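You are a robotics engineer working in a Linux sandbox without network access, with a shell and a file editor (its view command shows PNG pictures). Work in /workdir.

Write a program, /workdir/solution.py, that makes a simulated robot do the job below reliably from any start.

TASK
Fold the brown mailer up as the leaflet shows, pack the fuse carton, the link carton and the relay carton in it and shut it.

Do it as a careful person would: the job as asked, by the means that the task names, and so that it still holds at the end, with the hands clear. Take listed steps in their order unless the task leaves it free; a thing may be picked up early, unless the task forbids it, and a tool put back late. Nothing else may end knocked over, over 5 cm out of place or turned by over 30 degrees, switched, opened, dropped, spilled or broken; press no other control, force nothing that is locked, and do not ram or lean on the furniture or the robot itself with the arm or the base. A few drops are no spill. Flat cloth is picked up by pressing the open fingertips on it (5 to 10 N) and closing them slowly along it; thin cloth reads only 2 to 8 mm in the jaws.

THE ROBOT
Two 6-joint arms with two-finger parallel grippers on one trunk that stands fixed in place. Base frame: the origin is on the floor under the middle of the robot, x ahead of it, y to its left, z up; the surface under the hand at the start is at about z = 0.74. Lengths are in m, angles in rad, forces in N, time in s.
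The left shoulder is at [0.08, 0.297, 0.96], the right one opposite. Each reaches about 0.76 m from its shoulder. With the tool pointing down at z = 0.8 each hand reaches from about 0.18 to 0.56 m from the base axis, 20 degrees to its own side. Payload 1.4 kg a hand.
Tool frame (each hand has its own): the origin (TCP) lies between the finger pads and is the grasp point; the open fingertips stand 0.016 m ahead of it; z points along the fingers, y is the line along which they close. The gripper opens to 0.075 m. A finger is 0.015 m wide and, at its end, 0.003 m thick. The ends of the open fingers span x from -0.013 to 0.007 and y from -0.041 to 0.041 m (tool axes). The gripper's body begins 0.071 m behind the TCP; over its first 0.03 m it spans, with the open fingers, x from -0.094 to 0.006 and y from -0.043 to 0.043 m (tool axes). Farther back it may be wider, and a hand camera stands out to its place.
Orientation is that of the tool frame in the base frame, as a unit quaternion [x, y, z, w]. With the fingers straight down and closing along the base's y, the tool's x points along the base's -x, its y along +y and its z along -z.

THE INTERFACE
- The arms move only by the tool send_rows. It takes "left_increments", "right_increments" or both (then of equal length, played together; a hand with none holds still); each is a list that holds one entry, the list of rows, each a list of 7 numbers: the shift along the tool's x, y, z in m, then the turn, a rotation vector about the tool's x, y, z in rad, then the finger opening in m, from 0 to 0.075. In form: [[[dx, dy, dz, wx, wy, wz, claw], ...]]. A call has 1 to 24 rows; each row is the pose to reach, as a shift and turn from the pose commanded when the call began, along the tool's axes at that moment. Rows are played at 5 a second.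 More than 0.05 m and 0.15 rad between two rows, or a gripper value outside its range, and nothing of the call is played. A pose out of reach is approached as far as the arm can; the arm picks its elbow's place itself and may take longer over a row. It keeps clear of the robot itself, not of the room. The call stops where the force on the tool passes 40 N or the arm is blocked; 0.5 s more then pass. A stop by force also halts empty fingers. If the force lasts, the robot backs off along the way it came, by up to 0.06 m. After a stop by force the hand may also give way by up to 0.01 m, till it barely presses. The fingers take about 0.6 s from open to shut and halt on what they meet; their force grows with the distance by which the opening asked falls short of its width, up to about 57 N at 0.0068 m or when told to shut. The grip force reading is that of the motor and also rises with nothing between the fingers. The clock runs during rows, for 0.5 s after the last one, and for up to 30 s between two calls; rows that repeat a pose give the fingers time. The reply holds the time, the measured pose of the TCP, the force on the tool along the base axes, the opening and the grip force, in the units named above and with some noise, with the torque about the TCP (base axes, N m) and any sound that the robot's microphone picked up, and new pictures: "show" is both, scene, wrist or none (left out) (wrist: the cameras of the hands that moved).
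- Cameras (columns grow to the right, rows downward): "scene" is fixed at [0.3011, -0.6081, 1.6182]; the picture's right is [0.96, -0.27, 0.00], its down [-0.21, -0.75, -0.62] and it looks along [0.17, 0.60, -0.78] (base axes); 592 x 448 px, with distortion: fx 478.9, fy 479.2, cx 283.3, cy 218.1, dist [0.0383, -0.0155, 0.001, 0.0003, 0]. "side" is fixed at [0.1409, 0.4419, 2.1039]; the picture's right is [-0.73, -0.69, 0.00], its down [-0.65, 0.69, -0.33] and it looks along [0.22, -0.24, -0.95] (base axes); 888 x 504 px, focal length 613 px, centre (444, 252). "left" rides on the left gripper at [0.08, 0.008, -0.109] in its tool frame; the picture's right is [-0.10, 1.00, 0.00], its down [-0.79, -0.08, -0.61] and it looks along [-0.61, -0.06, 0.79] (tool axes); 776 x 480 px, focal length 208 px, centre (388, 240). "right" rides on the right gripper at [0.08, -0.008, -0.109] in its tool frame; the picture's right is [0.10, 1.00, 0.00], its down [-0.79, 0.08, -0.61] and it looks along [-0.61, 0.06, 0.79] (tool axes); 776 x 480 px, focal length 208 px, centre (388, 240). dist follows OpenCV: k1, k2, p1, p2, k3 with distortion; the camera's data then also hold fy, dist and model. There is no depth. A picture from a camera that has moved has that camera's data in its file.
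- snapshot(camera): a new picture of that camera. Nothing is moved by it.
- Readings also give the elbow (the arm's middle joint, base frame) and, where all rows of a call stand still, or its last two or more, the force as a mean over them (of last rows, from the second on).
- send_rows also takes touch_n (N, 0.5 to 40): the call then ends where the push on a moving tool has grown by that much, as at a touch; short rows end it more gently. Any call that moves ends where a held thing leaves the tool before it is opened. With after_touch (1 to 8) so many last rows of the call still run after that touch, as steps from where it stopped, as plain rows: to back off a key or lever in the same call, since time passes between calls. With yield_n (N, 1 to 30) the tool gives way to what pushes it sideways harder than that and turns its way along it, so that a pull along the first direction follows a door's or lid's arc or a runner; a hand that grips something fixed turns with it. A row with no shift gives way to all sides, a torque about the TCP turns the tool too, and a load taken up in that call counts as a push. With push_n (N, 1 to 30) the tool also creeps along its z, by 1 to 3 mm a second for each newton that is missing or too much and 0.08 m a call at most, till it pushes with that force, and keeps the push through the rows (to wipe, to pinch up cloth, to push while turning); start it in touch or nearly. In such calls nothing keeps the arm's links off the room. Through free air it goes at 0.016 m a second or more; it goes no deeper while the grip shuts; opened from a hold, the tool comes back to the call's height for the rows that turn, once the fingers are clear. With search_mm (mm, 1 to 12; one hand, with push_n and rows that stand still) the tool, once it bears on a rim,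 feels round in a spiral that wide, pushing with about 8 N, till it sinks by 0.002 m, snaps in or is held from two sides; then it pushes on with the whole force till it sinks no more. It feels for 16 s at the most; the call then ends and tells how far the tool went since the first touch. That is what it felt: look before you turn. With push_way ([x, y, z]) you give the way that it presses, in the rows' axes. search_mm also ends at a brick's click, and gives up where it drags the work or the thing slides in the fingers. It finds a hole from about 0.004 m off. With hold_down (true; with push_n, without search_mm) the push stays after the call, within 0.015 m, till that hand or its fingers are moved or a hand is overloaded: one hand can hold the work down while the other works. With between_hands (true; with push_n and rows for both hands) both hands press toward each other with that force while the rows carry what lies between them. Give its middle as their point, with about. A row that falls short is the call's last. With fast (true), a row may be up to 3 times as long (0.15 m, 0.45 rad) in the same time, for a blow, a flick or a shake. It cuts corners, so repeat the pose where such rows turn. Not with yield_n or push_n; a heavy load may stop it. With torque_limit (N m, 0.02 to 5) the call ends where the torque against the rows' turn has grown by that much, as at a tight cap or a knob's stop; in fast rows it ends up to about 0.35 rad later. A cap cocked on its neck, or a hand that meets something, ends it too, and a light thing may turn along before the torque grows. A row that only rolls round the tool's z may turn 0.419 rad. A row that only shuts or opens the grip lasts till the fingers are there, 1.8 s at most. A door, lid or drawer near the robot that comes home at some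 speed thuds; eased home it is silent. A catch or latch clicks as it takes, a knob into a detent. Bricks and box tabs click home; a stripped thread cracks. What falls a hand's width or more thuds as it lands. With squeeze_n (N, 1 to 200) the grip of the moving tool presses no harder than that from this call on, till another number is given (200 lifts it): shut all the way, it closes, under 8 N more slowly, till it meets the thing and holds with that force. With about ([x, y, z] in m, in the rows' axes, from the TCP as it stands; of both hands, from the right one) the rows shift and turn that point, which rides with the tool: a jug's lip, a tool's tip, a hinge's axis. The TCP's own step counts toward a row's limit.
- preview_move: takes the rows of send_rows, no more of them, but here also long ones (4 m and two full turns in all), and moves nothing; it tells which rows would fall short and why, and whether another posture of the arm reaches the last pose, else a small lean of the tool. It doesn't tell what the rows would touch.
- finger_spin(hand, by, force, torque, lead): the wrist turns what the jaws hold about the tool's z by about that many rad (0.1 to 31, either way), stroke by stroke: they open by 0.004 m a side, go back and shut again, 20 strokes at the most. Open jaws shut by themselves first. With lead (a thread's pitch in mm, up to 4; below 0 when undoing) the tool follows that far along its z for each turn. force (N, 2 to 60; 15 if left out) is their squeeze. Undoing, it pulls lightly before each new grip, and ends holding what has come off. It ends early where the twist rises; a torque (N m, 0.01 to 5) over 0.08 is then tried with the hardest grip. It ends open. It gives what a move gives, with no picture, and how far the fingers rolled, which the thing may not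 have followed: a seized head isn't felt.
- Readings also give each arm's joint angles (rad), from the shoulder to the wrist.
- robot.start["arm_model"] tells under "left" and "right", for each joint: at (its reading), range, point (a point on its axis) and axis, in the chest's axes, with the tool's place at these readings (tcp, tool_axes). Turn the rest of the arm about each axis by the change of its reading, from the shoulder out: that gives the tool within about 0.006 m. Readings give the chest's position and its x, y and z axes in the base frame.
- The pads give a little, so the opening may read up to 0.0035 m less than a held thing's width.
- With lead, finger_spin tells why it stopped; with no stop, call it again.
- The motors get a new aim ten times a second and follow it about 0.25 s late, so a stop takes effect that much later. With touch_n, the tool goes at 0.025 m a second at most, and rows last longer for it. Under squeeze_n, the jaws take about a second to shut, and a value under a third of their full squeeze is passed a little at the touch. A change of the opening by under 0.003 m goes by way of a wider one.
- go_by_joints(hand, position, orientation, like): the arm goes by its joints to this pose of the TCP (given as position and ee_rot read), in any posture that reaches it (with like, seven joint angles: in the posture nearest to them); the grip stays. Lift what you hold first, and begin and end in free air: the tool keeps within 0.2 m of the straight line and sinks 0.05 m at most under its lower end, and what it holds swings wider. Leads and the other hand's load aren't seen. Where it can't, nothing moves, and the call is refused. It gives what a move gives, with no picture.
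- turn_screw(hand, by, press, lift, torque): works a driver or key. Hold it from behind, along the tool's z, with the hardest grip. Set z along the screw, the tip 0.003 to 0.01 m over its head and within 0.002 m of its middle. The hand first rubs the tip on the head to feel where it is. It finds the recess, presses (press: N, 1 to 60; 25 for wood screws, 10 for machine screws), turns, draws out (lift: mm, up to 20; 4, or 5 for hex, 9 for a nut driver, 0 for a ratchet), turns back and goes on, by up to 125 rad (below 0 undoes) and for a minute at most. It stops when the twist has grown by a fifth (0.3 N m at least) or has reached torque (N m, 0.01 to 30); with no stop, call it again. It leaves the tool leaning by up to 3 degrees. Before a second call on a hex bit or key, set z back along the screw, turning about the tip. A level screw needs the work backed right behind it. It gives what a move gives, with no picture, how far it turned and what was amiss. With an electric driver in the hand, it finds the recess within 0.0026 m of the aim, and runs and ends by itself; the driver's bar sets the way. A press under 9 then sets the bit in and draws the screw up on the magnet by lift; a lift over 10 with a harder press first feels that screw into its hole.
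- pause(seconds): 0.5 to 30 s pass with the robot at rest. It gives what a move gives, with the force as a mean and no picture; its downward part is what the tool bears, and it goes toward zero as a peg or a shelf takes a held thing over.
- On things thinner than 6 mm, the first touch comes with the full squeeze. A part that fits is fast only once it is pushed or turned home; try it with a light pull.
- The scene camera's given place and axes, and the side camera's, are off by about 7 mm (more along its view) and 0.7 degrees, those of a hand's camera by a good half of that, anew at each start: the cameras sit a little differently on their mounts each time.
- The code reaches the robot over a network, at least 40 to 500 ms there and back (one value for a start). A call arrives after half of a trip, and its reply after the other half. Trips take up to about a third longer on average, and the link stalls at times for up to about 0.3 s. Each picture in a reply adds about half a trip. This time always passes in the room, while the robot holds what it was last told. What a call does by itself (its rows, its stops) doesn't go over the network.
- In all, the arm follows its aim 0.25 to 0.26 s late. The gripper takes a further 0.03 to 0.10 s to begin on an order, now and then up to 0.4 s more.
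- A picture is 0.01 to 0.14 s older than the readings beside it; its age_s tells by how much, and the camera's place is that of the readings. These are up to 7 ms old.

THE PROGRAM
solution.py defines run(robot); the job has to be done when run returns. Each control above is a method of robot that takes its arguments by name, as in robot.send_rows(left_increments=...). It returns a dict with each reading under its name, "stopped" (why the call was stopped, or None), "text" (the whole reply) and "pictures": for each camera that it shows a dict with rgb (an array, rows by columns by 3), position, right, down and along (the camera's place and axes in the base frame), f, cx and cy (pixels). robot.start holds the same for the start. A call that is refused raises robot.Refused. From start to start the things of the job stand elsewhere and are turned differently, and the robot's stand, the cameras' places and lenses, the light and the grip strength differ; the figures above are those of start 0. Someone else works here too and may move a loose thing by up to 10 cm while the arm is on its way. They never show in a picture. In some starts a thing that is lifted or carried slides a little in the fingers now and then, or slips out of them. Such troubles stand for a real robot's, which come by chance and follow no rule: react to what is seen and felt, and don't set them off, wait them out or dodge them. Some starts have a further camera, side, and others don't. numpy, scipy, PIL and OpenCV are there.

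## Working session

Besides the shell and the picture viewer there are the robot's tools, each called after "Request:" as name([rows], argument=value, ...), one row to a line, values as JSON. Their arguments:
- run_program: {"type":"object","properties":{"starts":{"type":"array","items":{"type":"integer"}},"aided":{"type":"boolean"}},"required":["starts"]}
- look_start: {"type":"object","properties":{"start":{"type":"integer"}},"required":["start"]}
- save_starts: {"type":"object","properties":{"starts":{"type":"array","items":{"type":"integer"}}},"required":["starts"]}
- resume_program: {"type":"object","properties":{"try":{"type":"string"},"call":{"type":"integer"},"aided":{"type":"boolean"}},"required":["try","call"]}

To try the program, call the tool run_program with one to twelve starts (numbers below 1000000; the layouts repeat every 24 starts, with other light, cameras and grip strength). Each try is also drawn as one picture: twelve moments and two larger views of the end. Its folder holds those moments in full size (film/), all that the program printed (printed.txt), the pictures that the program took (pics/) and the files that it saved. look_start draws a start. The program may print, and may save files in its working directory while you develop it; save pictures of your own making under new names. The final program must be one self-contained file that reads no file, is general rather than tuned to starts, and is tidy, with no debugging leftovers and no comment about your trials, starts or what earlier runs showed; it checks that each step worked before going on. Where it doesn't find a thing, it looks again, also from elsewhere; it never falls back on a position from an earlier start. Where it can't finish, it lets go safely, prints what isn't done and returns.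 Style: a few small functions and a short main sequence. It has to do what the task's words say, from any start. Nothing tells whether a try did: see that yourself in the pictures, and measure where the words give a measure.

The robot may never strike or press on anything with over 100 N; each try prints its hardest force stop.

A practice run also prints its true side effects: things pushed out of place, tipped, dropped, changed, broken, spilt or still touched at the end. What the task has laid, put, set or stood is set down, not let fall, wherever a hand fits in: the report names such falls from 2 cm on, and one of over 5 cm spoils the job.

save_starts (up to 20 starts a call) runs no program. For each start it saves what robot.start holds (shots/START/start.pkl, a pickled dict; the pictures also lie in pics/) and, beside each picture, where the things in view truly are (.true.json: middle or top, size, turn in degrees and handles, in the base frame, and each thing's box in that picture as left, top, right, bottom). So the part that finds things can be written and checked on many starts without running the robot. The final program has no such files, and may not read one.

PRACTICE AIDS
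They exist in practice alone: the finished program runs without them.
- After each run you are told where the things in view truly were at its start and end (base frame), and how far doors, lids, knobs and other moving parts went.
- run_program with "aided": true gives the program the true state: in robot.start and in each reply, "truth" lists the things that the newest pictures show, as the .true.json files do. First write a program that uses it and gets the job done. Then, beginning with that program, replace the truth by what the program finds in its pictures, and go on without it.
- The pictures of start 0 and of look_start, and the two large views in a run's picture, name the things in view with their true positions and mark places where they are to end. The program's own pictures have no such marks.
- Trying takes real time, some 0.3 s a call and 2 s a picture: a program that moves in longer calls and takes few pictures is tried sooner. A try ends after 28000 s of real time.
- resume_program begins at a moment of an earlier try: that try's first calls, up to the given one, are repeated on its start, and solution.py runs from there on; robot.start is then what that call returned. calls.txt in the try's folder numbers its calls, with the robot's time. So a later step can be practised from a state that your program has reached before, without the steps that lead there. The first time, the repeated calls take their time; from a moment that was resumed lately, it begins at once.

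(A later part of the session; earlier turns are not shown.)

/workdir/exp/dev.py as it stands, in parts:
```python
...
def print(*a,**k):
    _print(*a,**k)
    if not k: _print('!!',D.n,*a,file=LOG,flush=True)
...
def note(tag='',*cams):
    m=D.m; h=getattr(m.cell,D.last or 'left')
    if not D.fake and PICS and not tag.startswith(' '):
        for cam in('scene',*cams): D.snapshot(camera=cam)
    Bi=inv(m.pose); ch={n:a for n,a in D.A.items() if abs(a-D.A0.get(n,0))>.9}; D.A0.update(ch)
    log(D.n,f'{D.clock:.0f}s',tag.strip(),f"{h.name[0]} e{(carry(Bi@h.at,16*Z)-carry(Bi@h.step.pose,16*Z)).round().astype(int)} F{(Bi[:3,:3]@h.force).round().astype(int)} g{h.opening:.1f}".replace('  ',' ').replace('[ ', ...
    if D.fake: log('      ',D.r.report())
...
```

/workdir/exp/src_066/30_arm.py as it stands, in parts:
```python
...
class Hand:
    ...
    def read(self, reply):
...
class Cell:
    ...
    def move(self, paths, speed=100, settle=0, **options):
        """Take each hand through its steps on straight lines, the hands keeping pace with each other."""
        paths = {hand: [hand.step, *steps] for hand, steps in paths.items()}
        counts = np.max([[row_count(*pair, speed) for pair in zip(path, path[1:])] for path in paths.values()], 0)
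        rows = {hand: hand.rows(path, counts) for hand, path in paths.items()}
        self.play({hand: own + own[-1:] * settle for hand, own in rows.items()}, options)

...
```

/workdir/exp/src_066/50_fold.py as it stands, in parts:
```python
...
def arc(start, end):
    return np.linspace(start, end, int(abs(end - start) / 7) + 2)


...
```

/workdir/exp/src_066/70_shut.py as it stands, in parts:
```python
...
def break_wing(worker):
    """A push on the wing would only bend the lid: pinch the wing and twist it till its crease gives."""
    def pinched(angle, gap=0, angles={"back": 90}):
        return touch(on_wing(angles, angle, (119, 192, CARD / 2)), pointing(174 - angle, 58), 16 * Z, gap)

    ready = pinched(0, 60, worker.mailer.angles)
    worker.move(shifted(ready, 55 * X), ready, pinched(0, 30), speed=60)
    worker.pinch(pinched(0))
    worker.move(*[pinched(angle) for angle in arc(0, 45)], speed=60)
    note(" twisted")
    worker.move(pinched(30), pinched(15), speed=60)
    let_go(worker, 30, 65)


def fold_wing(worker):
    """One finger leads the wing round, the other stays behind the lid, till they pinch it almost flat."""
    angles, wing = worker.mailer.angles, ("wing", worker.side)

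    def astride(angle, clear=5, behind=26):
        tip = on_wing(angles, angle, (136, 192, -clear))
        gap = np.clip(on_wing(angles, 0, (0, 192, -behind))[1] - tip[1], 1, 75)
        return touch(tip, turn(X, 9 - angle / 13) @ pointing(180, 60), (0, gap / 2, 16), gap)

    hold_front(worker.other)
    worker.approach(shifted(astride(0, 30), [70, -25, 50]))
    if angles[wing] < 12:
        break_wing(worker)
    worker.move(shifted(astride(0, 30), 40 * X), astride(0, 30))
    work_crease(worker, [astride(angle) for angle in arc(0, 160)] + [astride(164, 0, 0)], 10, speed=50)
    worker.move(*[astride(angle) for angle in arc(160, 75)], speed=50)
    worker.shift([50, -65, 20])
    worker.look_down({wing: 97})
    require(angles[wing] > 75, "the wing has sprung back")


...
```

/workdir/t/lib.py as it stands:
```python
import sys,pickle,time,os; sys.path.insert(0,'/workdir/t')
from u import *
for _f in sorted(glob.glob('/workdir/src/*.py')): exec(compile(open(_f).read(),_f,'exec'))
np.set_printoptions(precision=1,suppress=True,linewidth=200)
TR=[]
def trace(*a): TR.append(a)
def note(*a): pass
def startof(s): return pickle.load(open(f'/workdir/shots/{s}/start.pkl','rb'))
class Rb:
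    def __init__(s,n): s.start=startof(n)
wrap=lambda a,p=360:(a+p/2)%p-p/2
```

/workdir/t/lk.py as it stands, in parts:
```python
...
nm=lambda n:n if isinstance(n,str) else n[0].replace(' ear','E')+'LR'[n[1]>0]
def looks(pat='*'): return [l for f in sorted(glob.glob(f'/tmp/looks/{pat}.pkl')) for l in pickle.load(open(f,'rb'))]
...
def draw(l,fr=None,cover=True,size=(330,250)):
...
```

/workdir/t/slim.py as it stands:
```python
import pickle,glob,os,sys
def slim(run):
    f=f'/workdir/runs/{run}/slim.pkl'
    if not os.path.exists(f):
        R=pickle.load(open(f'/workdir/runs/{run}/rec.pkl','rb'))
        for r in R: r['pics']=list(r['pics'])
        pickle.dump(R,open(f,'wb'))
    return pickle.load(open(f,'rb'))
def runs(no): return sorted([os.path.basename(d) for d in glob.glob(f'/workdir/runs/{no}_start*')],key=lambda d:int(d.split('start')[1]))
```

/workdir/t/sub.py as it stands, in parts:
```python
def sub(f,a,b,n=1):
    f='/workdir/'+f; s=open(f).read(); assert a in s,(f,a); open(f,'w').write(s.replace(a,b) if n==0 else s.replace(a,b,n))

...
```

```bash
cd /workdir && cat exp/dev.py b.sh f.sh exp/f2.py && cat t/ghost.py t/end.py t/lk.py
```

```text
import pickle,os,sys,time,copy
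np.set_printoptions(precision=1,suppress=True,linewidth=200)
LOG=open('log.txt','w'); REC=[]; TR=[]
def log(*a): print(*a,file=LOG,flush=True)
_print=print
def print(*a,**k):
    _print(*a,**k)
    if not k: _print('!!',D.n,*a,file=LOG,flush=True)
def trace(*a):
    TR.append(a)
    if a[0]!='fit': log('  ',*a)
STD={'stops so far','taken','stopped','text','clock','pictures','truth','chest position','chest axes'}
SHORT={'front wall':'front','back wall':'back','lid':'lid','tuck flap':'tuck'}
for _s,_n in((1,'right '),(-1,'left ')):
    for _a,_b in(('outer','outer wall'),('rim','wall top'),('inner','inner wall'),('wing','lid wing'),('front ear',)*2,('back ear',)*2): SHORT[_n+_b]=(_a,_s)
wrap=lambda a,p=360:(a+p/2)%p-p/2
nm=lambda n:n if isinstance(n,str) else n[0].replace(' ear','E')+'LR'[n[1]>0]
HK=('bias','base','mount','gap','plan','push','joints','force','opening')
class Spy:
    def __init__(s,robot):
        s.r=robot; s.Refused=robot.Refused; s.fake=type(robot).__name__=='FakeRobot'; s.start=robot.start
        s.no=int(sys.argv[1]) if s.fake else int(os.getcwd().split('start')[-1].split('_')[0])
        s.n=0; s.A={}; s.A0={}; s.M=s.M0=None; s.K={}; s.G=np.eye(4); s.m=None; s.S={}; s.last=None; s.clock=0; s.see(robot.start)
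    def see(s,r):
        for t in r.get('truth') or []:
            if 'now' in t and t['name'][13:] in SHORT: s.A[SHORT[t['name'][13:]]]=t['now']
            if t['name']=='brown mailer': s.M=(*[round(1000*v) for v in t['centre'][:2]],round(t['yaw']),t['tilt'])
            if t['name'].endswith('carton'): s.K[t['name']]=(*[round(1000*v) for v in t['centre']],round(t['yaw']),t.get('tilt'))
    def keep(s):
        m=s.m
        if m: s.S[s.n]=copy.deepcopy(dict(h={h.name:{k:getattr(h,k) for k in HK} for h in m.cell.hands.values()},scene=m.cell.scene,m={k:v for k,v in vars(m).items() if k not in('cell','holder')},holder=m.holder and m.holder.side,d={k:getattr(s,k) for k in('A','M','K','G','n')}))
    def __getattr__(s,name):
        def call(**k):
            s.keep(); r=getattr(s.r,name)(**k); s.n+=1; s.see(r); s.clock=r.get('clock',s.clock)
            s.last=next((h for h in('left','right') if h+'_increments' in k),s.last)
            x={a:v for a,v in r.items() if a not in STD and not a.startswith(('left_','right_')) and 'allow' not in a}
            if x or r['stopped']: log('  #',s.n,x or '',r['stopped'] or '')
            REC.append(dict(n=s.n,call=name,r={a:v for a,v in r.items() if a!='pictures'},pics=r['pictures'],A=dict(s.A),M=s.M,K=dict(s.K))); return r
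        return call
def note(tag='',*cams):
    m=D.m; h=getattr(m.cell,D.last or 'left')
    if not D.fake and PICS and not tag.startswith(' '):
        for cam in('scene',*cams): D.snapshot(camera=cam)
    Bi=inv(m.pose); ch={n:a for n,a in D.A.items() if abs(a-D.A0.get(n,0))>.9}; D.A0.update(ch)
    log(D.n,f'{D.clock:.0f}s',tag.strip(),f"{h.name[0]} e{(carry(Bi@h.at,16*Z)-carry(Bi@h.step.pose,16*Z)).round().astype(int)} F{(Bi[:3,:3]@h.force).round().astype(int)} g{h.opening:.1f}".replace('  ',' ').replace('[ ','['),D.M if D.M!=D.M0 else '',' '.join(f'{nm(k)}={v:.0f}' for k,v in ch.items())); D.M0=D.M
    if D.fake: log('      ',D.r.report())
def judge(m,err=None):
    if not D.M:
        log(D.n,'   look',TR[-1][1:3],m.numbers().round())
        if err: raise err
        return
    P=D.G@lying(*D.M[:3]); e=offset(P,m.pose); e=np.r_[e[:2],np.degrees(e[5])]; ea={n:m.angles[n]-D.A.get(n,0) for n in m.free}
    bad=norm(e[:2])>7 or abs(e[2])>3; worse=[n for n,v in ea.items() if abs(v)>15]
    if not D.fake: log(D.n,'   look',*TR[-1][1:3],e.round(),' '.join(f'{nm(n)}{v:+.0f}' for n,v in ea.items() if abs(v)>2.5),'BAD' if bad or worse else '',err or '')
    if D.fake or HELP and bad: m.pose=P
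    for n in [n for n in PANELS if n in m.free or m.angles[n]] if D.fake else worse if HELP else []: m.angles[n]=D.A.get(n,0)
    if err and not HELP: raise err
def install():
    global locate,calibrate,shows,survey,attempt
    att=attempt
    def attempt(m,w,*a): log(D.n,'==',w.__name__,*[x if isinstance(x,(str,int)) else getattr(x,'side','') if isinstance(x,Worker) else getattr(x,'name','') for x in a],f'{D.clock:.0f}s'); return att(m,w,*a)
    fit,loc,cal,init=Mailer.fit,locate,calibrate,Mailer.__init__
    def i(m,c): init(m,c); D.m=m
    def f(m,views):
        try: D.fake or fit(m,views)
        except Trouble as e: return judge(m,e)
        judge(m)
    def l(views,c):
        k=D.K.get(c.name); P=k and D.G@lying(k[0],k[1],k[3])
        if D.fake: return P
        p=loc(views,c)
        log(D.n,'   locate',c.name[:5],len(views),k,None if p is None else np.r_[(p-P)[:2,3],wrap(heading_of(p)-heading_of(P),180)].round() if k else np.r_[p[:2,3],heading_of(p)].round()); return p
    def k(c,m,*a):
        cal(c,m,*a); log(D.n,'calibrated',TR[-1][1:3],m.numbers(),D.M,*[np.degrees(h.bias[3:]) for h in c.hands.values()])
        if D.M: D.G=m.pose@inv(lying(*D.M[:3]))
    Mailer.__init__,Mailer.fit,locate,calibrate=i,f,l,k
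    if D.fake:
        class V: table=np.zeros(1); card=np.ones(1,bool); overlap=lambda f:0
        Cell.views=lambda c,*a:c.pause(.5) or [V]*len(a or 'abc'); Mailer.find=f; calibrate=lambda *a:note(' surveyed'); shows=lambda *a:True
def restore(run,n):
    S=pickle.load(open(f'/workdir/runs/{run}_start{D.no}/states.pkl','rb')); D.start=S['start']; S=S[n]; m=Mailer(Cell(D))
    for h in m.cell.hands.values(): vars(h).update(S['h'][h.name])
    vars(m).update(S['m']); m.cell.scene=S['scene']; m.holder=m.cell.hands.get(S['holder']); vars(D).update(S['d']); return m
def known():
    S=pickle.load(open(f'/workdir/runs/061_start{D.no}/states.pkl','rb'))[58]; m=Mailer(Cell(D))
    for h in m.cell.hands.values(): vars(h).update({k:S['h'][h.name][k] for k in('bias','base','mount')})
    m.pose=S['m']['pose']; m.cell.scene=S['scene']; D.G=S['d']['G']; rest(m.cell); return m
def fresh(**A):
    m=Mailer(Cell(D)); m.pose=D.r.B; rest(m.cell); D.r.set({(k if k[-1] not in'LR' else (k[:-1].replace('E',' ear'),1 if k[-1]=='R' else -1)):v for k,v in A.items()}); m.look(expect={n:0 for n in PANELS if nm(n) in A}); m.loose=['lid'] if 'innerL' in A else [n for n in('front','back','tuck') if n in A]; return m
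PICS,HELP=True,False
_run=run
def run(robot):
    global D
    D=Spy(robot); install(); t0=time.time()
    try: go()
    except Trouble as e: log('TROUBLE',e)
    finally:
        D.keep(); log('END',D.n,f'{D.clock:.0f}s real {time.time()-t0:.0f}s',D.M,D.K,' '.join(f'{nm(k)}={v:.0f}' for k,v in D.A.items()))
        pickle.dump(REC,open('rec.pkl','wb')); pickle.dump(dict(D.S,start=D.start),open('states.pkl','wb'))
def go(): _run(D)
#!/bin/bash
cd /workdir; cat src/*.py "$@" > solution.py; python3 -m py_compile solution.py; date
#!/bin/bash
# f.sh "exp files" fake-args...
cd /workdir; ./b.sh exp/dev.py $1 >/dev/null; shift; python3 t/fake.py "$@" | grep -v '^[a-z_]*: '; cut -c1-170 /tmp/fake/log.txt | grep -v "^ *$" | tail -${N:-45}
def go():
    m=fresh(front=87,back=87,lid=-3,tuck=2,frontEL=90,frontER=90,backEL=90,backER=90,outerL=90,outerR=90,rimL=90,rimR=90,innerL=90,innerR=90); L,R=Worker(m,-1),Worker(m,1)
    note('x')
    if os.environ.get('P'):
        for c in CARTONS: pack(m,c)
    for w in R,L: fold_wing(w); note(' wing')
    fold_tuck(L); shut(L)
# kinematic sweep of the whole job over calibrations and pose errors (dev only)
exec(open('/workdir/t/lib.py').read()); exec(open('/workdir/t/geo.py').read())
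import collections,copy
from multiprocessing import Pool
NZ=float(os.environ.get('NZ',1))
def where():
    f=sys._getframe(2); n=[]
    while f:
        if '/src/' in f.f_code.co_filename and f.f_code.co_name not in('solve','rows','move','swing','play','attempt','run','fold_up','fill','close','<dictcomp>','<listcomp>','shift','pinch','work_crease','approach','lead'): n.append(f'{f.f_code.co_name}:{f.f_lineno}')
        f=f.f_back
    return '>'.join(n[::-1])
def job(a):
    run_,seed=a; rng=np.random.default_rng(seed*1000+int(run_.split('start')[1])); U=lambda *s:rng.uniform(-1,1,len(s))*s*NZ
    S=pickle.load(open(f'/workdir/runs/{run_}/states.pkl','rb')); c=Cell(type('R',(),{'start':S['start'],'Refused':KeyError})); s=S[58]
    for h in c.hands.values(): vars(h).update(s['h'][h.name]); h.force=np.array([0,0,20.])
    m=Mailer(c); T=truth(rng.integers(24)); P=lambda t:lying(t['centre'][0]*1000,t['centre'][1]*1000,t['yaw']); m.pose=P(T['brown mailer']); K={k.name:P(T[k.name]) for k in CARTONS}; out=[]
    def jog(*s): e=U(*s); m.pose=lying(*(m.pose[:2,3]+e[:2]),heading_of(m.pose)+e[2])
    def solve(h,goal,near):
        q=h.chain.inverse(inv(h.base)@goal,near,h.bend)
        if q is None:
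            r=least_squares(lambda q:offset(h.true(q),goal)*[1,1,1,57,57,57],np.clip(near,*(h.chain.limits+[1e-6,-1e-6]).T),bounds=h.chain.limits.T); q=r.x
            out.append((where(),'MISS',-norm(r.fun),f'{run_[9:]} {h.name[0]} J{np.argmin(abs(h.chain.limits-q[:,None]).min(1))+1} {m.numbers()[:3].round()}'))
        return q
    def play(c,rows,options):
        w=where()
        for h,own in rows.items():
            inc=np.array(h.increments(own)); F=[np.eye(4)]+[nudge(r[:6]*[1e3,1e3,1e3,1,1,1]) for r in inc]; d=np.array([offset(a,b) for a,b in zip(F,F[1:])]); r=max(norm(d[:,:3],axis=1).max()/50,norm(d[:,3:],axis=1).max()/.15)
            tag=f'{run_[9:]} {h.name[0]} {m.numbers()[:3].round()}'
            if r>.95: out.append((w,'ROW',-r,tag))
            Q=np.array([h.plan]+[q for q,*_ in own]); j=np.degrees(abs(np.diff(Q,axis=0)).max())
            if j>17: out.append((w,'JUMP',-j,tag))
            mg=np.degrees(abs(h.chain.limits-Q[1:,:,None]).min((0,2)))
            if mg.min()<4: out.append((w,'limit',mg.min(),tag+f' J{mg.argmin()+1}'))
            for q,g,_ in own[::-4]:
                t=h.true(q); V=carry(t,BODY[h.side]); b=np.hypot(np.maximum(V[:,0]-150,0),np.maximum(0,np.maximum(830-V[:,2],V[:,2]-895))).min()
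                if b<25: out.append((w,'beam',b,tag))
                if V[:,2].min()<755: out.append((w,'table',V[:,2].min()-740,tag))
            h.plan,h.gap,h.push=own[-1]; h.joints=h.plan
            h.opening=max(9,h.gap) if h.gap else 37 if 'pick' in w or 'set_down' in w or 'pack' in w else 60 if 'span' in w else 3
            if 'seat_tabs' in w and h.push[2]<-9: c.clicks=2
    BODY={sd:np.concatenate([v for k,v in hand_parts(0,sd).items() if k in('cam','motor','body')]) for sd in(1,-1)}
    def look(m,*cams,expect=()):
        for n,v in dict(expect).items(): m.angles[n]=v+U(7 if n=='back' and v<85 else 3)[0]
        jog(1.5,1.5,.7)
    G=globals(); o={k:G[k] for k in('drag','tow','set_down','pick')}; held=[]
    def drag_(m,way,deg):
        st=[s@m.pose for s in glide(carry(m.pose,MIDDLE),1.1*way,1.1*deg)]; n=press_tracks(c,st).shape[1]; o['drag'](m,way,deg); m.pose=st[max(1,round((n-1)*rng.uniform(.5,.95)))]; jog(6,6,3); held.append(0)
    def tow_(w,g): o['tow'](w,g); jog(8,15 if abs(heading_of(g)+90)>5 else 8,4); w.hand.plan=w.hand.joints=solve(w.hand,m.pose@inv(g)@w.hand.step.pose,w.hand.plan)
    def pick_(c,k,*a): r=o['pick'](c,k,*a); held.append((k,r[1])); return r
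    def down_(c,h,step,*a): o['set_down'](c,h,step,*a); k,g=held[-1]; K[k.name]=step.pose@inv(g.pose)@pose(np.r_[U(4,4),0],turn(Z,U(3)[0]))
    Hand.solve,Cell.play,Cell.pause,Cell.views,Mailer.look,Mailer.search=solve,play,lambda *a:0,lambda c,*a:[0]*len(a or 'abc'),look,lambda m:0
    G.update(drag=drag_,tow=tow_,pick=pick_,set_down=down_,locate=lambda v,k:K[k.name],shows=lambda *a:1,survey=lambda m:0)
    def do(w,*a):
        try: w(*a)
        except Trouble as e: out.append((w.__name__,'TROUBLE',0,f'{run_[9:]} {e} {m.numbers()[:3].round()}'))
        if w is line_up: out.append(('line_up','drags',-held.count(0),''))
        if w is raise_back: jog(8,25,3)
    for st in fold_up,fill,close: st(m,do)
    G.update(o); best={}
    for w,k,v,t in out:
        if (w,k) not in best or v<best[w,k][0]: best[w,k]=(v,t)
    return best
if __name__=='__main__':
    J=[(r,s) for r in [f'061_start{i}' for i in range(12)]+['050_start22','050_start18'] for s in range(int(sys.argv[1]))]; R=collections.defaultdict(list)
    for b in Pool(2).map(job,J):
        for k,v in b.items(): R[k].append(v)
    print(len(J),'jobs')
    for (w,k),v in sorted(R.items(),key=lambda x:(x[0][1],x[0][0])): print(k,w,len(v),'%.1f'%min(v)[0],min(v)[1])
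import sys,re,glob
for f in sorted(glob.glob(f'/workdir/runs/{sys.argv[1]}_start*/log.txt'),key=lambda f:int(re.search(r'start(\d+)',f)[1])):
    L=open(f).read().splitlines(); e=[l for l in L if l.startswith('END')]
    if not e: print(f,'no end'); continue
    a=dict(re.findall(r'(\w+)=(-?\d+)',e[0]))
    print(re.search(r'start(\d+)',f)[1],e[0][:28],' '.join(f'{k}={a.get(k)}' for k in 'front back lid tuck wingL wingR rimL rimR'.split()),'BAD',sum('BAD' in l for l in L),'!!',sum(l.startswith('!!') for l in L)-1)
exec(open('/workdir/t/lib.py').read())
nm=lambda n:n if isinstance(n,str) else n[0].replace(' ear','E')+'LR'[n[1]>0]
def looks(pat='*'): return [l for f in sorted(glob.glob(f'/tmp/looks/{pat}.pkl')) for l in pickle.load(open(f,'rb'))]
def vs(l): return [View(*v) for v in l['views'].values()]
def frames_of(P,A): return P@np.array([f for n,f in panel_frames(A).items() if n])
def draw(l,fr=None,cover=True,size=(330,250)):
    out=[]; fr=frames_of(l['P'],l['A']) if fr is None else fr
    for (p,_),v in zip(l['views'].values(),vs(l)):
        s=v.silhouette(fr); im=np.ascontiguousarray(p['rgb'][...,::-1]).copy(); c=np.uint8(np.dstack([128+127*v.cover]*3))
        ys,xs=np.nonzero(s); cx,cy=(xs.min()+xs.max())//2,(ys.min()+ys.max())//2; r=max(np.ptp(xs)/size[0],np.ptp(ys)/size[1])*.65
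        for i in([im,c] if cover else [im]):
            Mx=np.array([[1/(2*r),0,size[0]/2-cx/(2*r)],[0,1/(2*r),size[1]/2-cy/(2*r)]]); i=cv2.warpAffine(i,Mx,size)
            cv2.drawContours(i,cv2.findContours(cv2.warpAffine(s,Mx,size),cv2.RETR_LIST,cv2.CHAIN_APPROX_NONE)[0],-1,(0,0,255),1); cv2.putText(i,f"{l['run'][:3]} {l['n']}",(2,12),0,.45,(0,255,255),1); out.append(i)
    return out
```

```bash
cd /workdir && for s in 25 30 35; do echo "--- $s"; awk '/== fold_wing/{p=1} /== fold_tuck/{p=0} p' runs/066_start$s/log.txt | cut -c1-150 | head -40; done; echo; awk '/== line_up/{p=1} /== raise_front/{p=0} p' runs/066_start24/log.txt | cut -c1-150 | head -30
```

```text
--- 25
500 == fold_wing 1 1038s
504    look 421 0.62 [2. 2. 1.]   
507 1049s hold front l e[-1 -1 0] F[0 -4 9] g2.6 (424, -2, -88, 0) 
511    look 629 0.52 [ 0. -1.  0.]   
514 1064s twisted r e[-1 -1 -1] F[0 1 2] g2.0 (422, -3, -89, 0) wingR=49
516 1069s left r e[-1 -1 -1] F[0 1 0] g30.0 (423, -3, -89, 0) wingR=21
521 1089s over r e[0 -2 -1] F[1 2 0] g14.7 (424, -2, -89, 0) lid=-3 wingR=165
527    look 491 0.61 [ 1. -0.  1.] lid+3  
527 == fold_wing -1 1101s
528 1104s left l e[0 -1 -1] F[0 1 -1] g25.5  back=89 lid=-1 wingR=99
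533    look 266 1.08 [-2.  2.  2.] lid+4  
536 1118s hold front r e[1 -2 -1] F[0 -5 10] g2.8 (425, -1, -87, 0) front=89
540    look 598 0.59 [ 4.  0. -0.] lid+4  
543 1132s twisted l e[0 0 -1] F[1 4 0] g1.8 (424, -1, -87, 0) wingL=50
545 1137s left l e[-1 0 -1] F[-1 1 3] g30.0 (424, 0, -87, 0) wingL=20
550 1157s over l e[-3 2 -2] F[-3 2 -1] g15.0 (424, -1, -87, 0) front=90 wingL=165 lid=1
556    look 585 0.58 [2. 1. 1.] wingL+4  
--- 30
477 == fold_wing 1 921s
481    look 290 0.72 [ 1.  0. -0.] lid+3  
484 932s hold front l e[-2 -1 -2] F[-4 -4 12] g2.8  front=90 lid=0
488    look 659 0.55 [ 1. -1. -0.]   
491 945s twisted r e[-1 -2 0] F[-1 0 3] g2.1  wingR=49
493 950s left r e[1 -2 -2] F[-1 -1 -1] g30.0  wingR=21
498 969s over r e[4 1 -2] F[2 1 0] g15.3  wingR=162 lid=2
504    look 480 0.35 [-1.  0. -1.]   
504 == fold_wing -1 980s
505 983s left l e[0 -1 -3] F[0 -1 -1] g25.2  wingR=97 back=85 lid=-1
510    look 409 0.61 [-2.  1. -0.]   
513 996s hold front r e[3 -2 -3] F[2 -5 12] g2.5  
517    look 585 0.54 [ 1. -2. -1.]   
520 1008s twisted l e[1 0 0] F[0 5 0] g2.2 (418, 12, -88, 1) front=91 wingL=50
522 1013s left l e[0 -1 -1] F[2 0 -1] g30.1 (418, 12, -88, 0) back=86 wingL=21
527 1032s over l e[-8 7 -3] F[-8 3 2] g14.5 (423, 1, -93, 0) lid=7 tuck=-4 wingL=23
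  # 528 {'the right forearm leant on something, up to 6 N': ''} 
533    look 431 0.68 [-2. -1. -1.] lid+6 wingL+9  
!! 533 fold_wing: the wing has sprung back
545    look 709 0.55 [ 1. -1. -0.] lid+6  
549    look 379 1.34 [-6.  1. -0.] lid+6  the mailer's outline is not found in the pictures
!! 549 fold_wing: the mailer's outline is not found in the pictures
558    look 713 0.65 [ 1. -1. -0.] lid+6  
562    look 370 1.53 [-6. -0. -1.] lid+6  the mailer's outline is not found in the pictures
!! 562 fold_wing: the mailer's outline is not found in the pictures
571    look 730 0.73 [ 0. -2. -0.] lid+6  
575    look 376 1.33 [-6.  0. -0.] lid+6  the mailer's outline is not found in the pictures
!! 575 fold_wing: the mailer's outline is not found in the pictures
!! 580 Stopped, as fold_wing keeps going wrong. Not done: shutting the mailer.
END 580 1112s real 2138s (415, 9, -88, 0) {'fuse carton': (414, 62, 757, 180, 0), 'link carton': (420, -37, 755, -178, 0), 'relay carton': (419, 15, 7
--- 35
460 == fold_wing 1 849s
464    look 253 0.49 [-1.  1.  1.]   
467 858s hold front l e[-2 -2 -1] F[-3 -4 10] g2.8  
471    look 479 0.45 [-1. -3.  1.]   
474 871s twisted r e[-1 1 0] F[-2 6 0] g2.0 (430, -3, -91, 0) wingR=50
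476 875s left r e[-1 1 -2] F[-1 -1 -2] g29.6 (430, -3, -90, 0) wingR=20
481 894s over r e[9 7 -5] F[7 3 1] g14.5 (435, 6, -86, 0) wingR=23 lid=8 tuck=-8
  # 482 {'the left forearm leant on something, up to 4 N': ''} 
487    look 472 0.88 [-1. -0.  0.] lid+6 wingR+7  
!! 487 fold_wing: the wing has sprung back
499    look 723 1.06 [-2. -1.  0.] lid+4  
503    look 219 0.92 [-2.  2.  2.] lid+5  
506 931s hold front l e[-1 -1 -1] F[1 2 10] g2.7 (427, -1, -91, 0) back=91 lid=-0 tuck=-10
510    look 485 0.6 [-1. -2.  2.] lid+3  
515 955s over r e[2 0 -2] F[1 -2 -1] g14.9 (428, -1, -91, 0) wingR=164 lid=-2 tuck=-6
521    look 447 0.66 [-0. -1.  1.]   
521 == fold_wing -1 965s
522 968s left l e[1 -1 -1] F[1 0 -1] g25.6  wingR=98 back=89
527    look 348 1.21 [-3.  0. -1.]   the mailer's outline is not found in the pictures
!! 527 fold_wing: the mailer's outline is not found in the pictures
536    look 729 0.84 [-0. -1.  1.]   
540    look 363 1.23 [-4.  0. -1.]   the mailer's outline is not found in the pictures
!! 540 fold_wing: the mailer's outline is not found in the pictures
549    look 725 0.79 [-0. -1.  1.]   
553    look 362 1.24 [-4. -1. -1.]   the mailer's outline is not found in the pictures
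!! 553 fold_wing: the mailer's outline is not found in the pictures
562    look 734 0.84 [-0. -2.  1.]   
566    look 367 1.24 [-4.  1. -1.]   the mailer's outline is not found in the pictures
!! 566 fold_wing: the mailer's outline is not found in the pictures
!! 571 Stopped, as fold_wing keeps going wrong. Not done: shutting the mailer.
END 571 1033s real 2027s (428, -1, -91, 0) {'fuse carton': (429, 52, 757, 178, 0), 'link carton': (428, -47, 755, 0, 0), 'relay carton': (430, 5, 758,

111 == line_up  -1 158s
115    look 540 0.4 [ 0.  0. -0.]   
120 177s drag 12 aimed [358.  10.] -116 l e[-1 -1 0] F[-2 5 -1] g0.0 (365, 34, -115, 0) 
124    look 583 0.37 [ 0. -1. -0.]   
129 193s drag 6 aimed [388.  50.] -155 l e[-1 -1 -2] F[0 2 0] g0.0 (361, 52, -142, 0) 
133    look 535 0.61 [-0. -0. -0.]   
138 212s drag 9 aimed [405.  49.] 175 l e[0 -2 -2] F[2 -5 -1] g0.0 (368, 53, -170, 0) 
142    look 508 0.64 [-0. -0. -0.]   
147 226s drag 8 aimed [403.  48.] 172 l e[1 -1 -2] F[-1 1 -2] g0.0 (371, 53, -176, 0) 
151    look 493 0.59 [-0.  0. -1.]   
155 239s drag 8 aimed [404.  47.] 170 l e[2 -2 -2] F[-3 0 0] g0.0 (376, 51, 179, 0) 
159    look 477 0.61 [-1. -0. -0.]   
163 251s drag 7 aimed [402.  48.] 170 l e[0 -2 -2] F[0 -1 -2] g0.0 (376, 51, 178, 0) 
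167    look 468 0.5 [-1. -0. -0.]   
171 263s drag 7 aimed [402.  48.] 170 l e[0 -2 0] F[-8 2 0] g0.0 (377, 50, 178, 0) 
175    look 461 0.73 [-0. -0. -1.]   
179 275s drag 7 aimed [402.  47.] 169 l e[0 -1 -2] F[-1 0 -1] g0.0 (379, 50, 176, 0) 
183    look 466 0.64 [-0.  0. -1.]   
187 287s drag 6 aimed [400.  48.] 170 l e[1 -2 -1] F[5 -1 -2] g0.0 (379, 49, 176, 0) 
!! 187 line_up: the blank does not follow the fingers
199    look 479 0.58 [ 0. -1. -1.]   
203    look 481 0.58 [ 0. -1. -1.]   
207 318s drag 6 aimed [400.  48.] 170 l e[1 -1 -2] F[-7 1 -1] g0.0 (379, 49, 175, 0) 
211    look 467 0.66 [-1. -0. -0.]   
215 329s drag 6 aimed [400.  47.] 170 l e[1 -1 -2] F[1 0 -1] g0.0  
219    look 460 0.65 [-1.  0. -1.]   
223 340s drag 6 aimed [400.  47.] 170 l e[0 -1 -3] F[-2 1 0] g0.0 (380, 48, 175, 0) 
227    look 453 0.57 [-0. -1. -1.]   
231 352s drag 6 aimed [400.  47.] 169 l e[1 -1 -1] F[1 0 -1] g0.0  
235    look 451 0.53 [-1. -0. -1.]   
```

```bash
cd /workdir && cat t/sub.py && python3 - <<'E'
exec(open('t/sub.py').read())
sub('src/70_shut.py','''    worker.move(*[pinched(angle) for angle in arc(0, 45)], speed=60)
    note(" twisted")
    worker.move(pinched(30), pinched(15), speed=60)
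''','''    worker.move(*[pinched(angle) for angle in arc(0, 84)], speed=60)
    note(" twisted")
    worker.move(*[pinched(angle) for angle in arc(84, 38)], speed=60)
''')
sub('src/70_shut.py','if angles[wing] < 12:','if angles[wing] < 25:')
E
KS=.7 MU=.6 N=70 ./f.sh exp/f2.py 22 425 0 -90 | head -50
```

```text
def sub(f,a,b,n=1):
    f='/workdir/'+f; s=open(f).read(); assert a in s,(f,a); open(f,'w').write(s.replace(a,b) if n==0 else s.replace(a,b,n))

def between(f,a,b,new):
    f='/workdir/'+f; s=open(f).read(); i=s.index(a); j=s.index(b,i) if b else len(s); open(f,'w').write(s[:i]+new+s[j:])
dry run ok
2 3s x l e[0 0 0] F[0 0 0] g60.0 (425, 0, -90, 0) front=87 back=86 lid=-3 tuck=2 frontER=90 backER=90 outerR=90 rimR=90 innerR=90 frontEL=90 backEL=90 outerL=90 rimL=90 i
7 10s hold front l e[0 0 0] F[1 0 8] g3.2  front=90
       Lf/front:64N
12 21s twisted r e[-3 0 0] F[0 0 0] g3.2 (427, 1, -90, 0) back=91 lid=-2 wingR=89
       Rf/wingR:108N Lf/front:61N
14 26s left r e[0 0 0] F[-1 1 0] g30.0  back=86 lid=-3 wingR=50
       Lf/front:60N Rf/wingR:61N
18 34s over r e[0 -2 -1] F[1 0 0] g15.2 (426, 3, -90, 0) lid=-2 wingR=164
       RF/lid:2N Rf/wingR:3N Rf/lid:0N Rf/tuck:0N RF/tuck:2N Lf/front:63N RF/wingR:0
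22 43s wing r e[0 0 0] F[0 0 0] g-4.0 (426, 4, -90, 0) lid=-3 wingR=95
       Rf/wingR:3N Lf/front:61N RF/tuck:1N Rf/tuck:3 RF/lid:1N Rf/lid:6 RF/wingR:8
23 45s left l e[0 0 0] F[1 0 0] g26.0  front=87
       Lf/front:1N
29 55s hold front r e[0 0 0] F[0 -1 8] g3.1  front=90
       Rf/front:58N
34 66s twisted l e[2 0 1] F[0 0 0] g3.1 (427, 4, -90, 0) back=91 lid=-2 wingL=89
       Lf/wingL:78N Rf/front:60N
36 71s left l e[0 0 0] F[1 1 0] g30.0  back=86 lid=-3 wingL=50
       Lf/wingL:60N Rf/front:59N
40 79s over l e[0 -1 -1] F[-1 0 0] g15.2 (429, 1, -90, 0) back=88 lid=-2 wingL=164
       LF/lid:2N Lf/lid:3N Lf/tuck:0N Lf/wingL:3N LF/tuck:1N Rf/front:71N LF/wingL:0
44 88s wing l e[0 0 0] F[0 0 0] g-4.0 (430, 0, -90, 0) front=89 back=86 lid=-3 wingL=95
       Lf/wingL:2N Rf/front:59N LF/tuck:1N Lf/tuck:0N LF/lid:2N Lf/lid:0N LF/wingL:6
49 96s upright l e[0 -2 0] F[0 0 5] g3.1  back=91 tuck=5
       Lf/tuck:60N Rf/front:59N
50 99s tuck bent l e[1 0 4] F[-2 -3 4] g3.1 (432, 0, -90, 0) back=83 lid=-20 tuck=104
       Lf/tuck:63N Rf/front:66N Lf/wingL:1N
52 103s left l e[0 0 0] F[1 0 0] g40.0 (429, -1, -90, 0) back=87 lid=-3 tuck=61
       Rf/front:72N Lf/tuck:60N Lf/wingL:2 Rm5/tuck:6
53 105s left r e[0 0 0] F[-1 0 0] g26.0  front=87
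       Rf/front:0N Rm5/tuck:8
58 116s holds r e[0 0 0] F[2 0 16] g9.7 (429, 1, -90, 0) rimR=91
       Rf/rimR:17N Rf/outerR:2N Rf/innerR:1 Rf/front_earR:3 RF/tuck:4
62 126s lead (47, 12, -5) l e[0 1 1] F[0 1 0] g1.0 (423, 4, -87, 0) back=91 lid=44
       Lf/lid:5N Rf/rimR:16N Rf/outerR:4N Lf/tuck:1N Rf/innerR:1 Rf/front_earR:3 Rf/wingR:8 LF/tuck:8
63 127s lead (48, 14, -5) l e[0 1 0] F[0 1 0] g52.0  
       Rf/rimR:15N Lf/tuck:1N Lf/lid:1N Rf/outerR:0 Rf/innerR:1 Rf/front_earR:3 Rf/wingR:7
64 128s lead (50, 26, 19) l e[0 -3 -1] F[1 0 1] g50.1  back=84 lid=60 tuck=86
       Rf/rimR:15N Lf/tuck:2N Lf/lid:0N Rf/outerR:0 Rf/innerR:2 Rf/front_earR:3 Rf/wingR:8
65 130s lead (53, 36, 28) l e[0 -5 -4] F[0 -3 2] g42.2  lid=64 tuck=111
       Rf/rimR:15N Lf/tuck:3N Lf/lid:3N Rf/outerR:0 Rf/innerR:2 Rf/front_earR:3 Rf/wingR:7
66 131s lead (71, 37, 44) l e[0 -4 -4] F[0 -3 1] g42.2  lid=81
       Rf/rimR:15N Lf/tuck:3N Lf/lid:3N Lf/front:0 Rf/outerR:0 Rf/innerR:2 Rf/front_earR:3 Rf/wingR:5
67 132s lead (82, 36, 20) l e[0 -1 0] F[0 -2 2] g38.7  lid=88 tuck=99
       Lf/tuck:6N Rf/rimR:15N Lf/lid:6N Rf/outerR:0 Rf/innerR:2 Lf/front:2 Rf/front_earR:3 Rf/wingR:4 Rf/lid:7
68 134s lead (87, 34, 0) l e[0 -2 -1] F[0 -1 1] g38.0  front=84 back=90 tuck=90
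       Rf/rimR:15N Lf/lid:6N Lf/tuck:6N Rf/outerR:0 Rf/innerR:2 Rf/wingR:3 Rf/front_earR:3 Lf/front:4 Rf/lid:4
69 135s lead (90, 34, -3) l e[-2 -5 -2] F[0 0 7] g38.0  front=87 back=91 lid=91 tuck=89
       Rf/rimR:15N Lf/lid:9N Rf/outerR:0 Lf/front:1 Lf/tuck:1 Rf/innerR:2 Rf/front_earR:3 Rf/wingR:4 Rf/lid:4
```

```bash
cd /workdir && cat t/mk2.py; ls /tmp/looks; cat > /tmp/a.py <<'E'
exec(open('/workdir/t/lk.py').read())
ims=[]
for pat,ns in(('066_start30',(549,562)),('066_start35',(527,540))):
    for l in looks(pat):
        if l['n'] in ns:
            print(l.keys(),list(l['views']),{nm(k):round(v) for k,v in l['A'].items()})
            ims.append(np.hstack(draw(l)))
cv2.imwrite('/workdir/v/a.jpg',np.vstack(ims))
E
python3 /tmp/a.py
```

```text
# extracts all looks of a run: /tmp/looks/RUN_S.pkl
exec(open('/workdir/t/lib.py').read())
import re
from slim import runs
os.makedirs('/tmp/looks',exist_ok=True)
for run in runs(sys.argv[1]):
    R=pickle.load(open(f'/workdir/runs/{run}/rec.pkl','rb')); S=pickle.load(open(f'/workdir/runs/{run}/states.pkl','rb'))
    class r0: start=S['start']
    cell=Cell(r0); out=[]; stage=''; prev=''
    for l in open(f'/workdir/runs/{run}/log.txt'):
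        if ' == ' in l: stage=' '.join(l.split()[2:-1]); prev=''
        if m:=re.match(r'\d+ \d+s (\w+)',l): prev=m[1]
        if l.startswith('!!'): prev='!!'
        if m:=re.match(r'(\d+)    look',l):
            n=int(m[1]); s=S[n-1]
            for h in cell.hands.values(): vars(h).update(s['h'][h.name])
            eyes={'scene':s['scene'],**{h.name:h.at@h.mount for h in cell.hands.values()}}
            views={}; i=n-1
            while R[i]['call']=='snapshot':
                for c,p in R[i]['pics'].items(): views[c]=(p,eyes[c])
                i-=1
            r=R[n-1]; out.append(dict(run=run[9:]+'  ',n=n,stage=stage,prev=prev,views=dict(list(views.items())[::-1]),before=s['m'],after=S[n]['m'],P=s['d']['G']@lying(*r['M'][:3]) if r['M'] else S[n]['m']['pose'],A=r['A'] or S[n]['m']['angles'],hands={h.name:(h.at,h.opening) for h in cell.hands.values()}))
    pickle.dump(out,open(f'/tmp/looks/{run}.pkl','wb')); print(run,len(out),end='; ')
065_start12.pkl
065_start13.pkl
065_start14.pkl
065_start15.pkl
065_start16.pkl
065_start17.pkl
065_start18.pkl
065_start19.pkl
065_start20.pkl
065_start21.pkl
066_start24.pkl
066_start25.pkl
066_start26.pkl
066_start27.pkl
066_start28.pkl
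066_start29.pkl
066_start30.pkl
066_start31.pkl
066_start32.pkl
066_start33.pkl
066_start34.pkl
066_start35.pkl
dict_keys(['run', 'n', 'stage', 'prev', 'views', 'before', 'after', 'P', 'A', 'hands']) ['scene', 'right'] {'innerR': 96, 'rimR': 83, 'outerR': 90, 'front': 91, 'frontER': 90, 'backER': 90, 'frontEL': 90, 'wingR': 97, 'outerL': 90, 'back': 91, 'rimL': 94, 'innerL': 86, 'backEL': 90, 'lid': 0, 'tuck': -4, 'wingL': 22}
dict_keys(['run', 'n', 'stage', 'prev', 'views', 'before', 'after', 'P', 'A', 'hands']) ['scene', 'right'] {'innerR': 96, 'rimR': 83, 'outerR': 90, 'front': 91, 'frontER': 90, 'backER': 90, 'frontEL': 90, 'wingR': 97, 'outerL': 90, 'back': 91, 'rimL': 94, 'innerL': 86, 'backEL': 90, 'lid': 0, 'tuck': -4, 'wingL': 22}
dict_keys(['run', 'n', 'stage', 'prev', 'views', 'before', 'after', 'P', 'A', 'hands']) ['scene', 'right'] {'frontER': 90, 'outerR': 90, 'rimR': 80, 'innerR': 99, 'front': 90, 'backER': 90, 'wingR': 98, 'back': 89, 'lid': -2, 'frontEL': 90, 'tuck': -6, 'wingL': 0, 'outerL': 90, 'rimL': 86, 'backEL': 90, 'innerL': 93}
dict_keys(['run', 'n', 'stage', 'prev', 'views', 'before', 'after', 'P', 'A', 'hands']) ['scene', 'right'] {'frontER': 90, 'outerR': 90, 'rimR': 80, 'innerR': 99, 'front': 90, 'backER': 90, 'wingR': 98, 'back': 89, 'lid': -2, 'frontEL': 90, 'tuck': -6, 'wingL': 0, 'outerL': 90, 'rimL': 86, 'backEL': 90, 'innerL': 93}
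```

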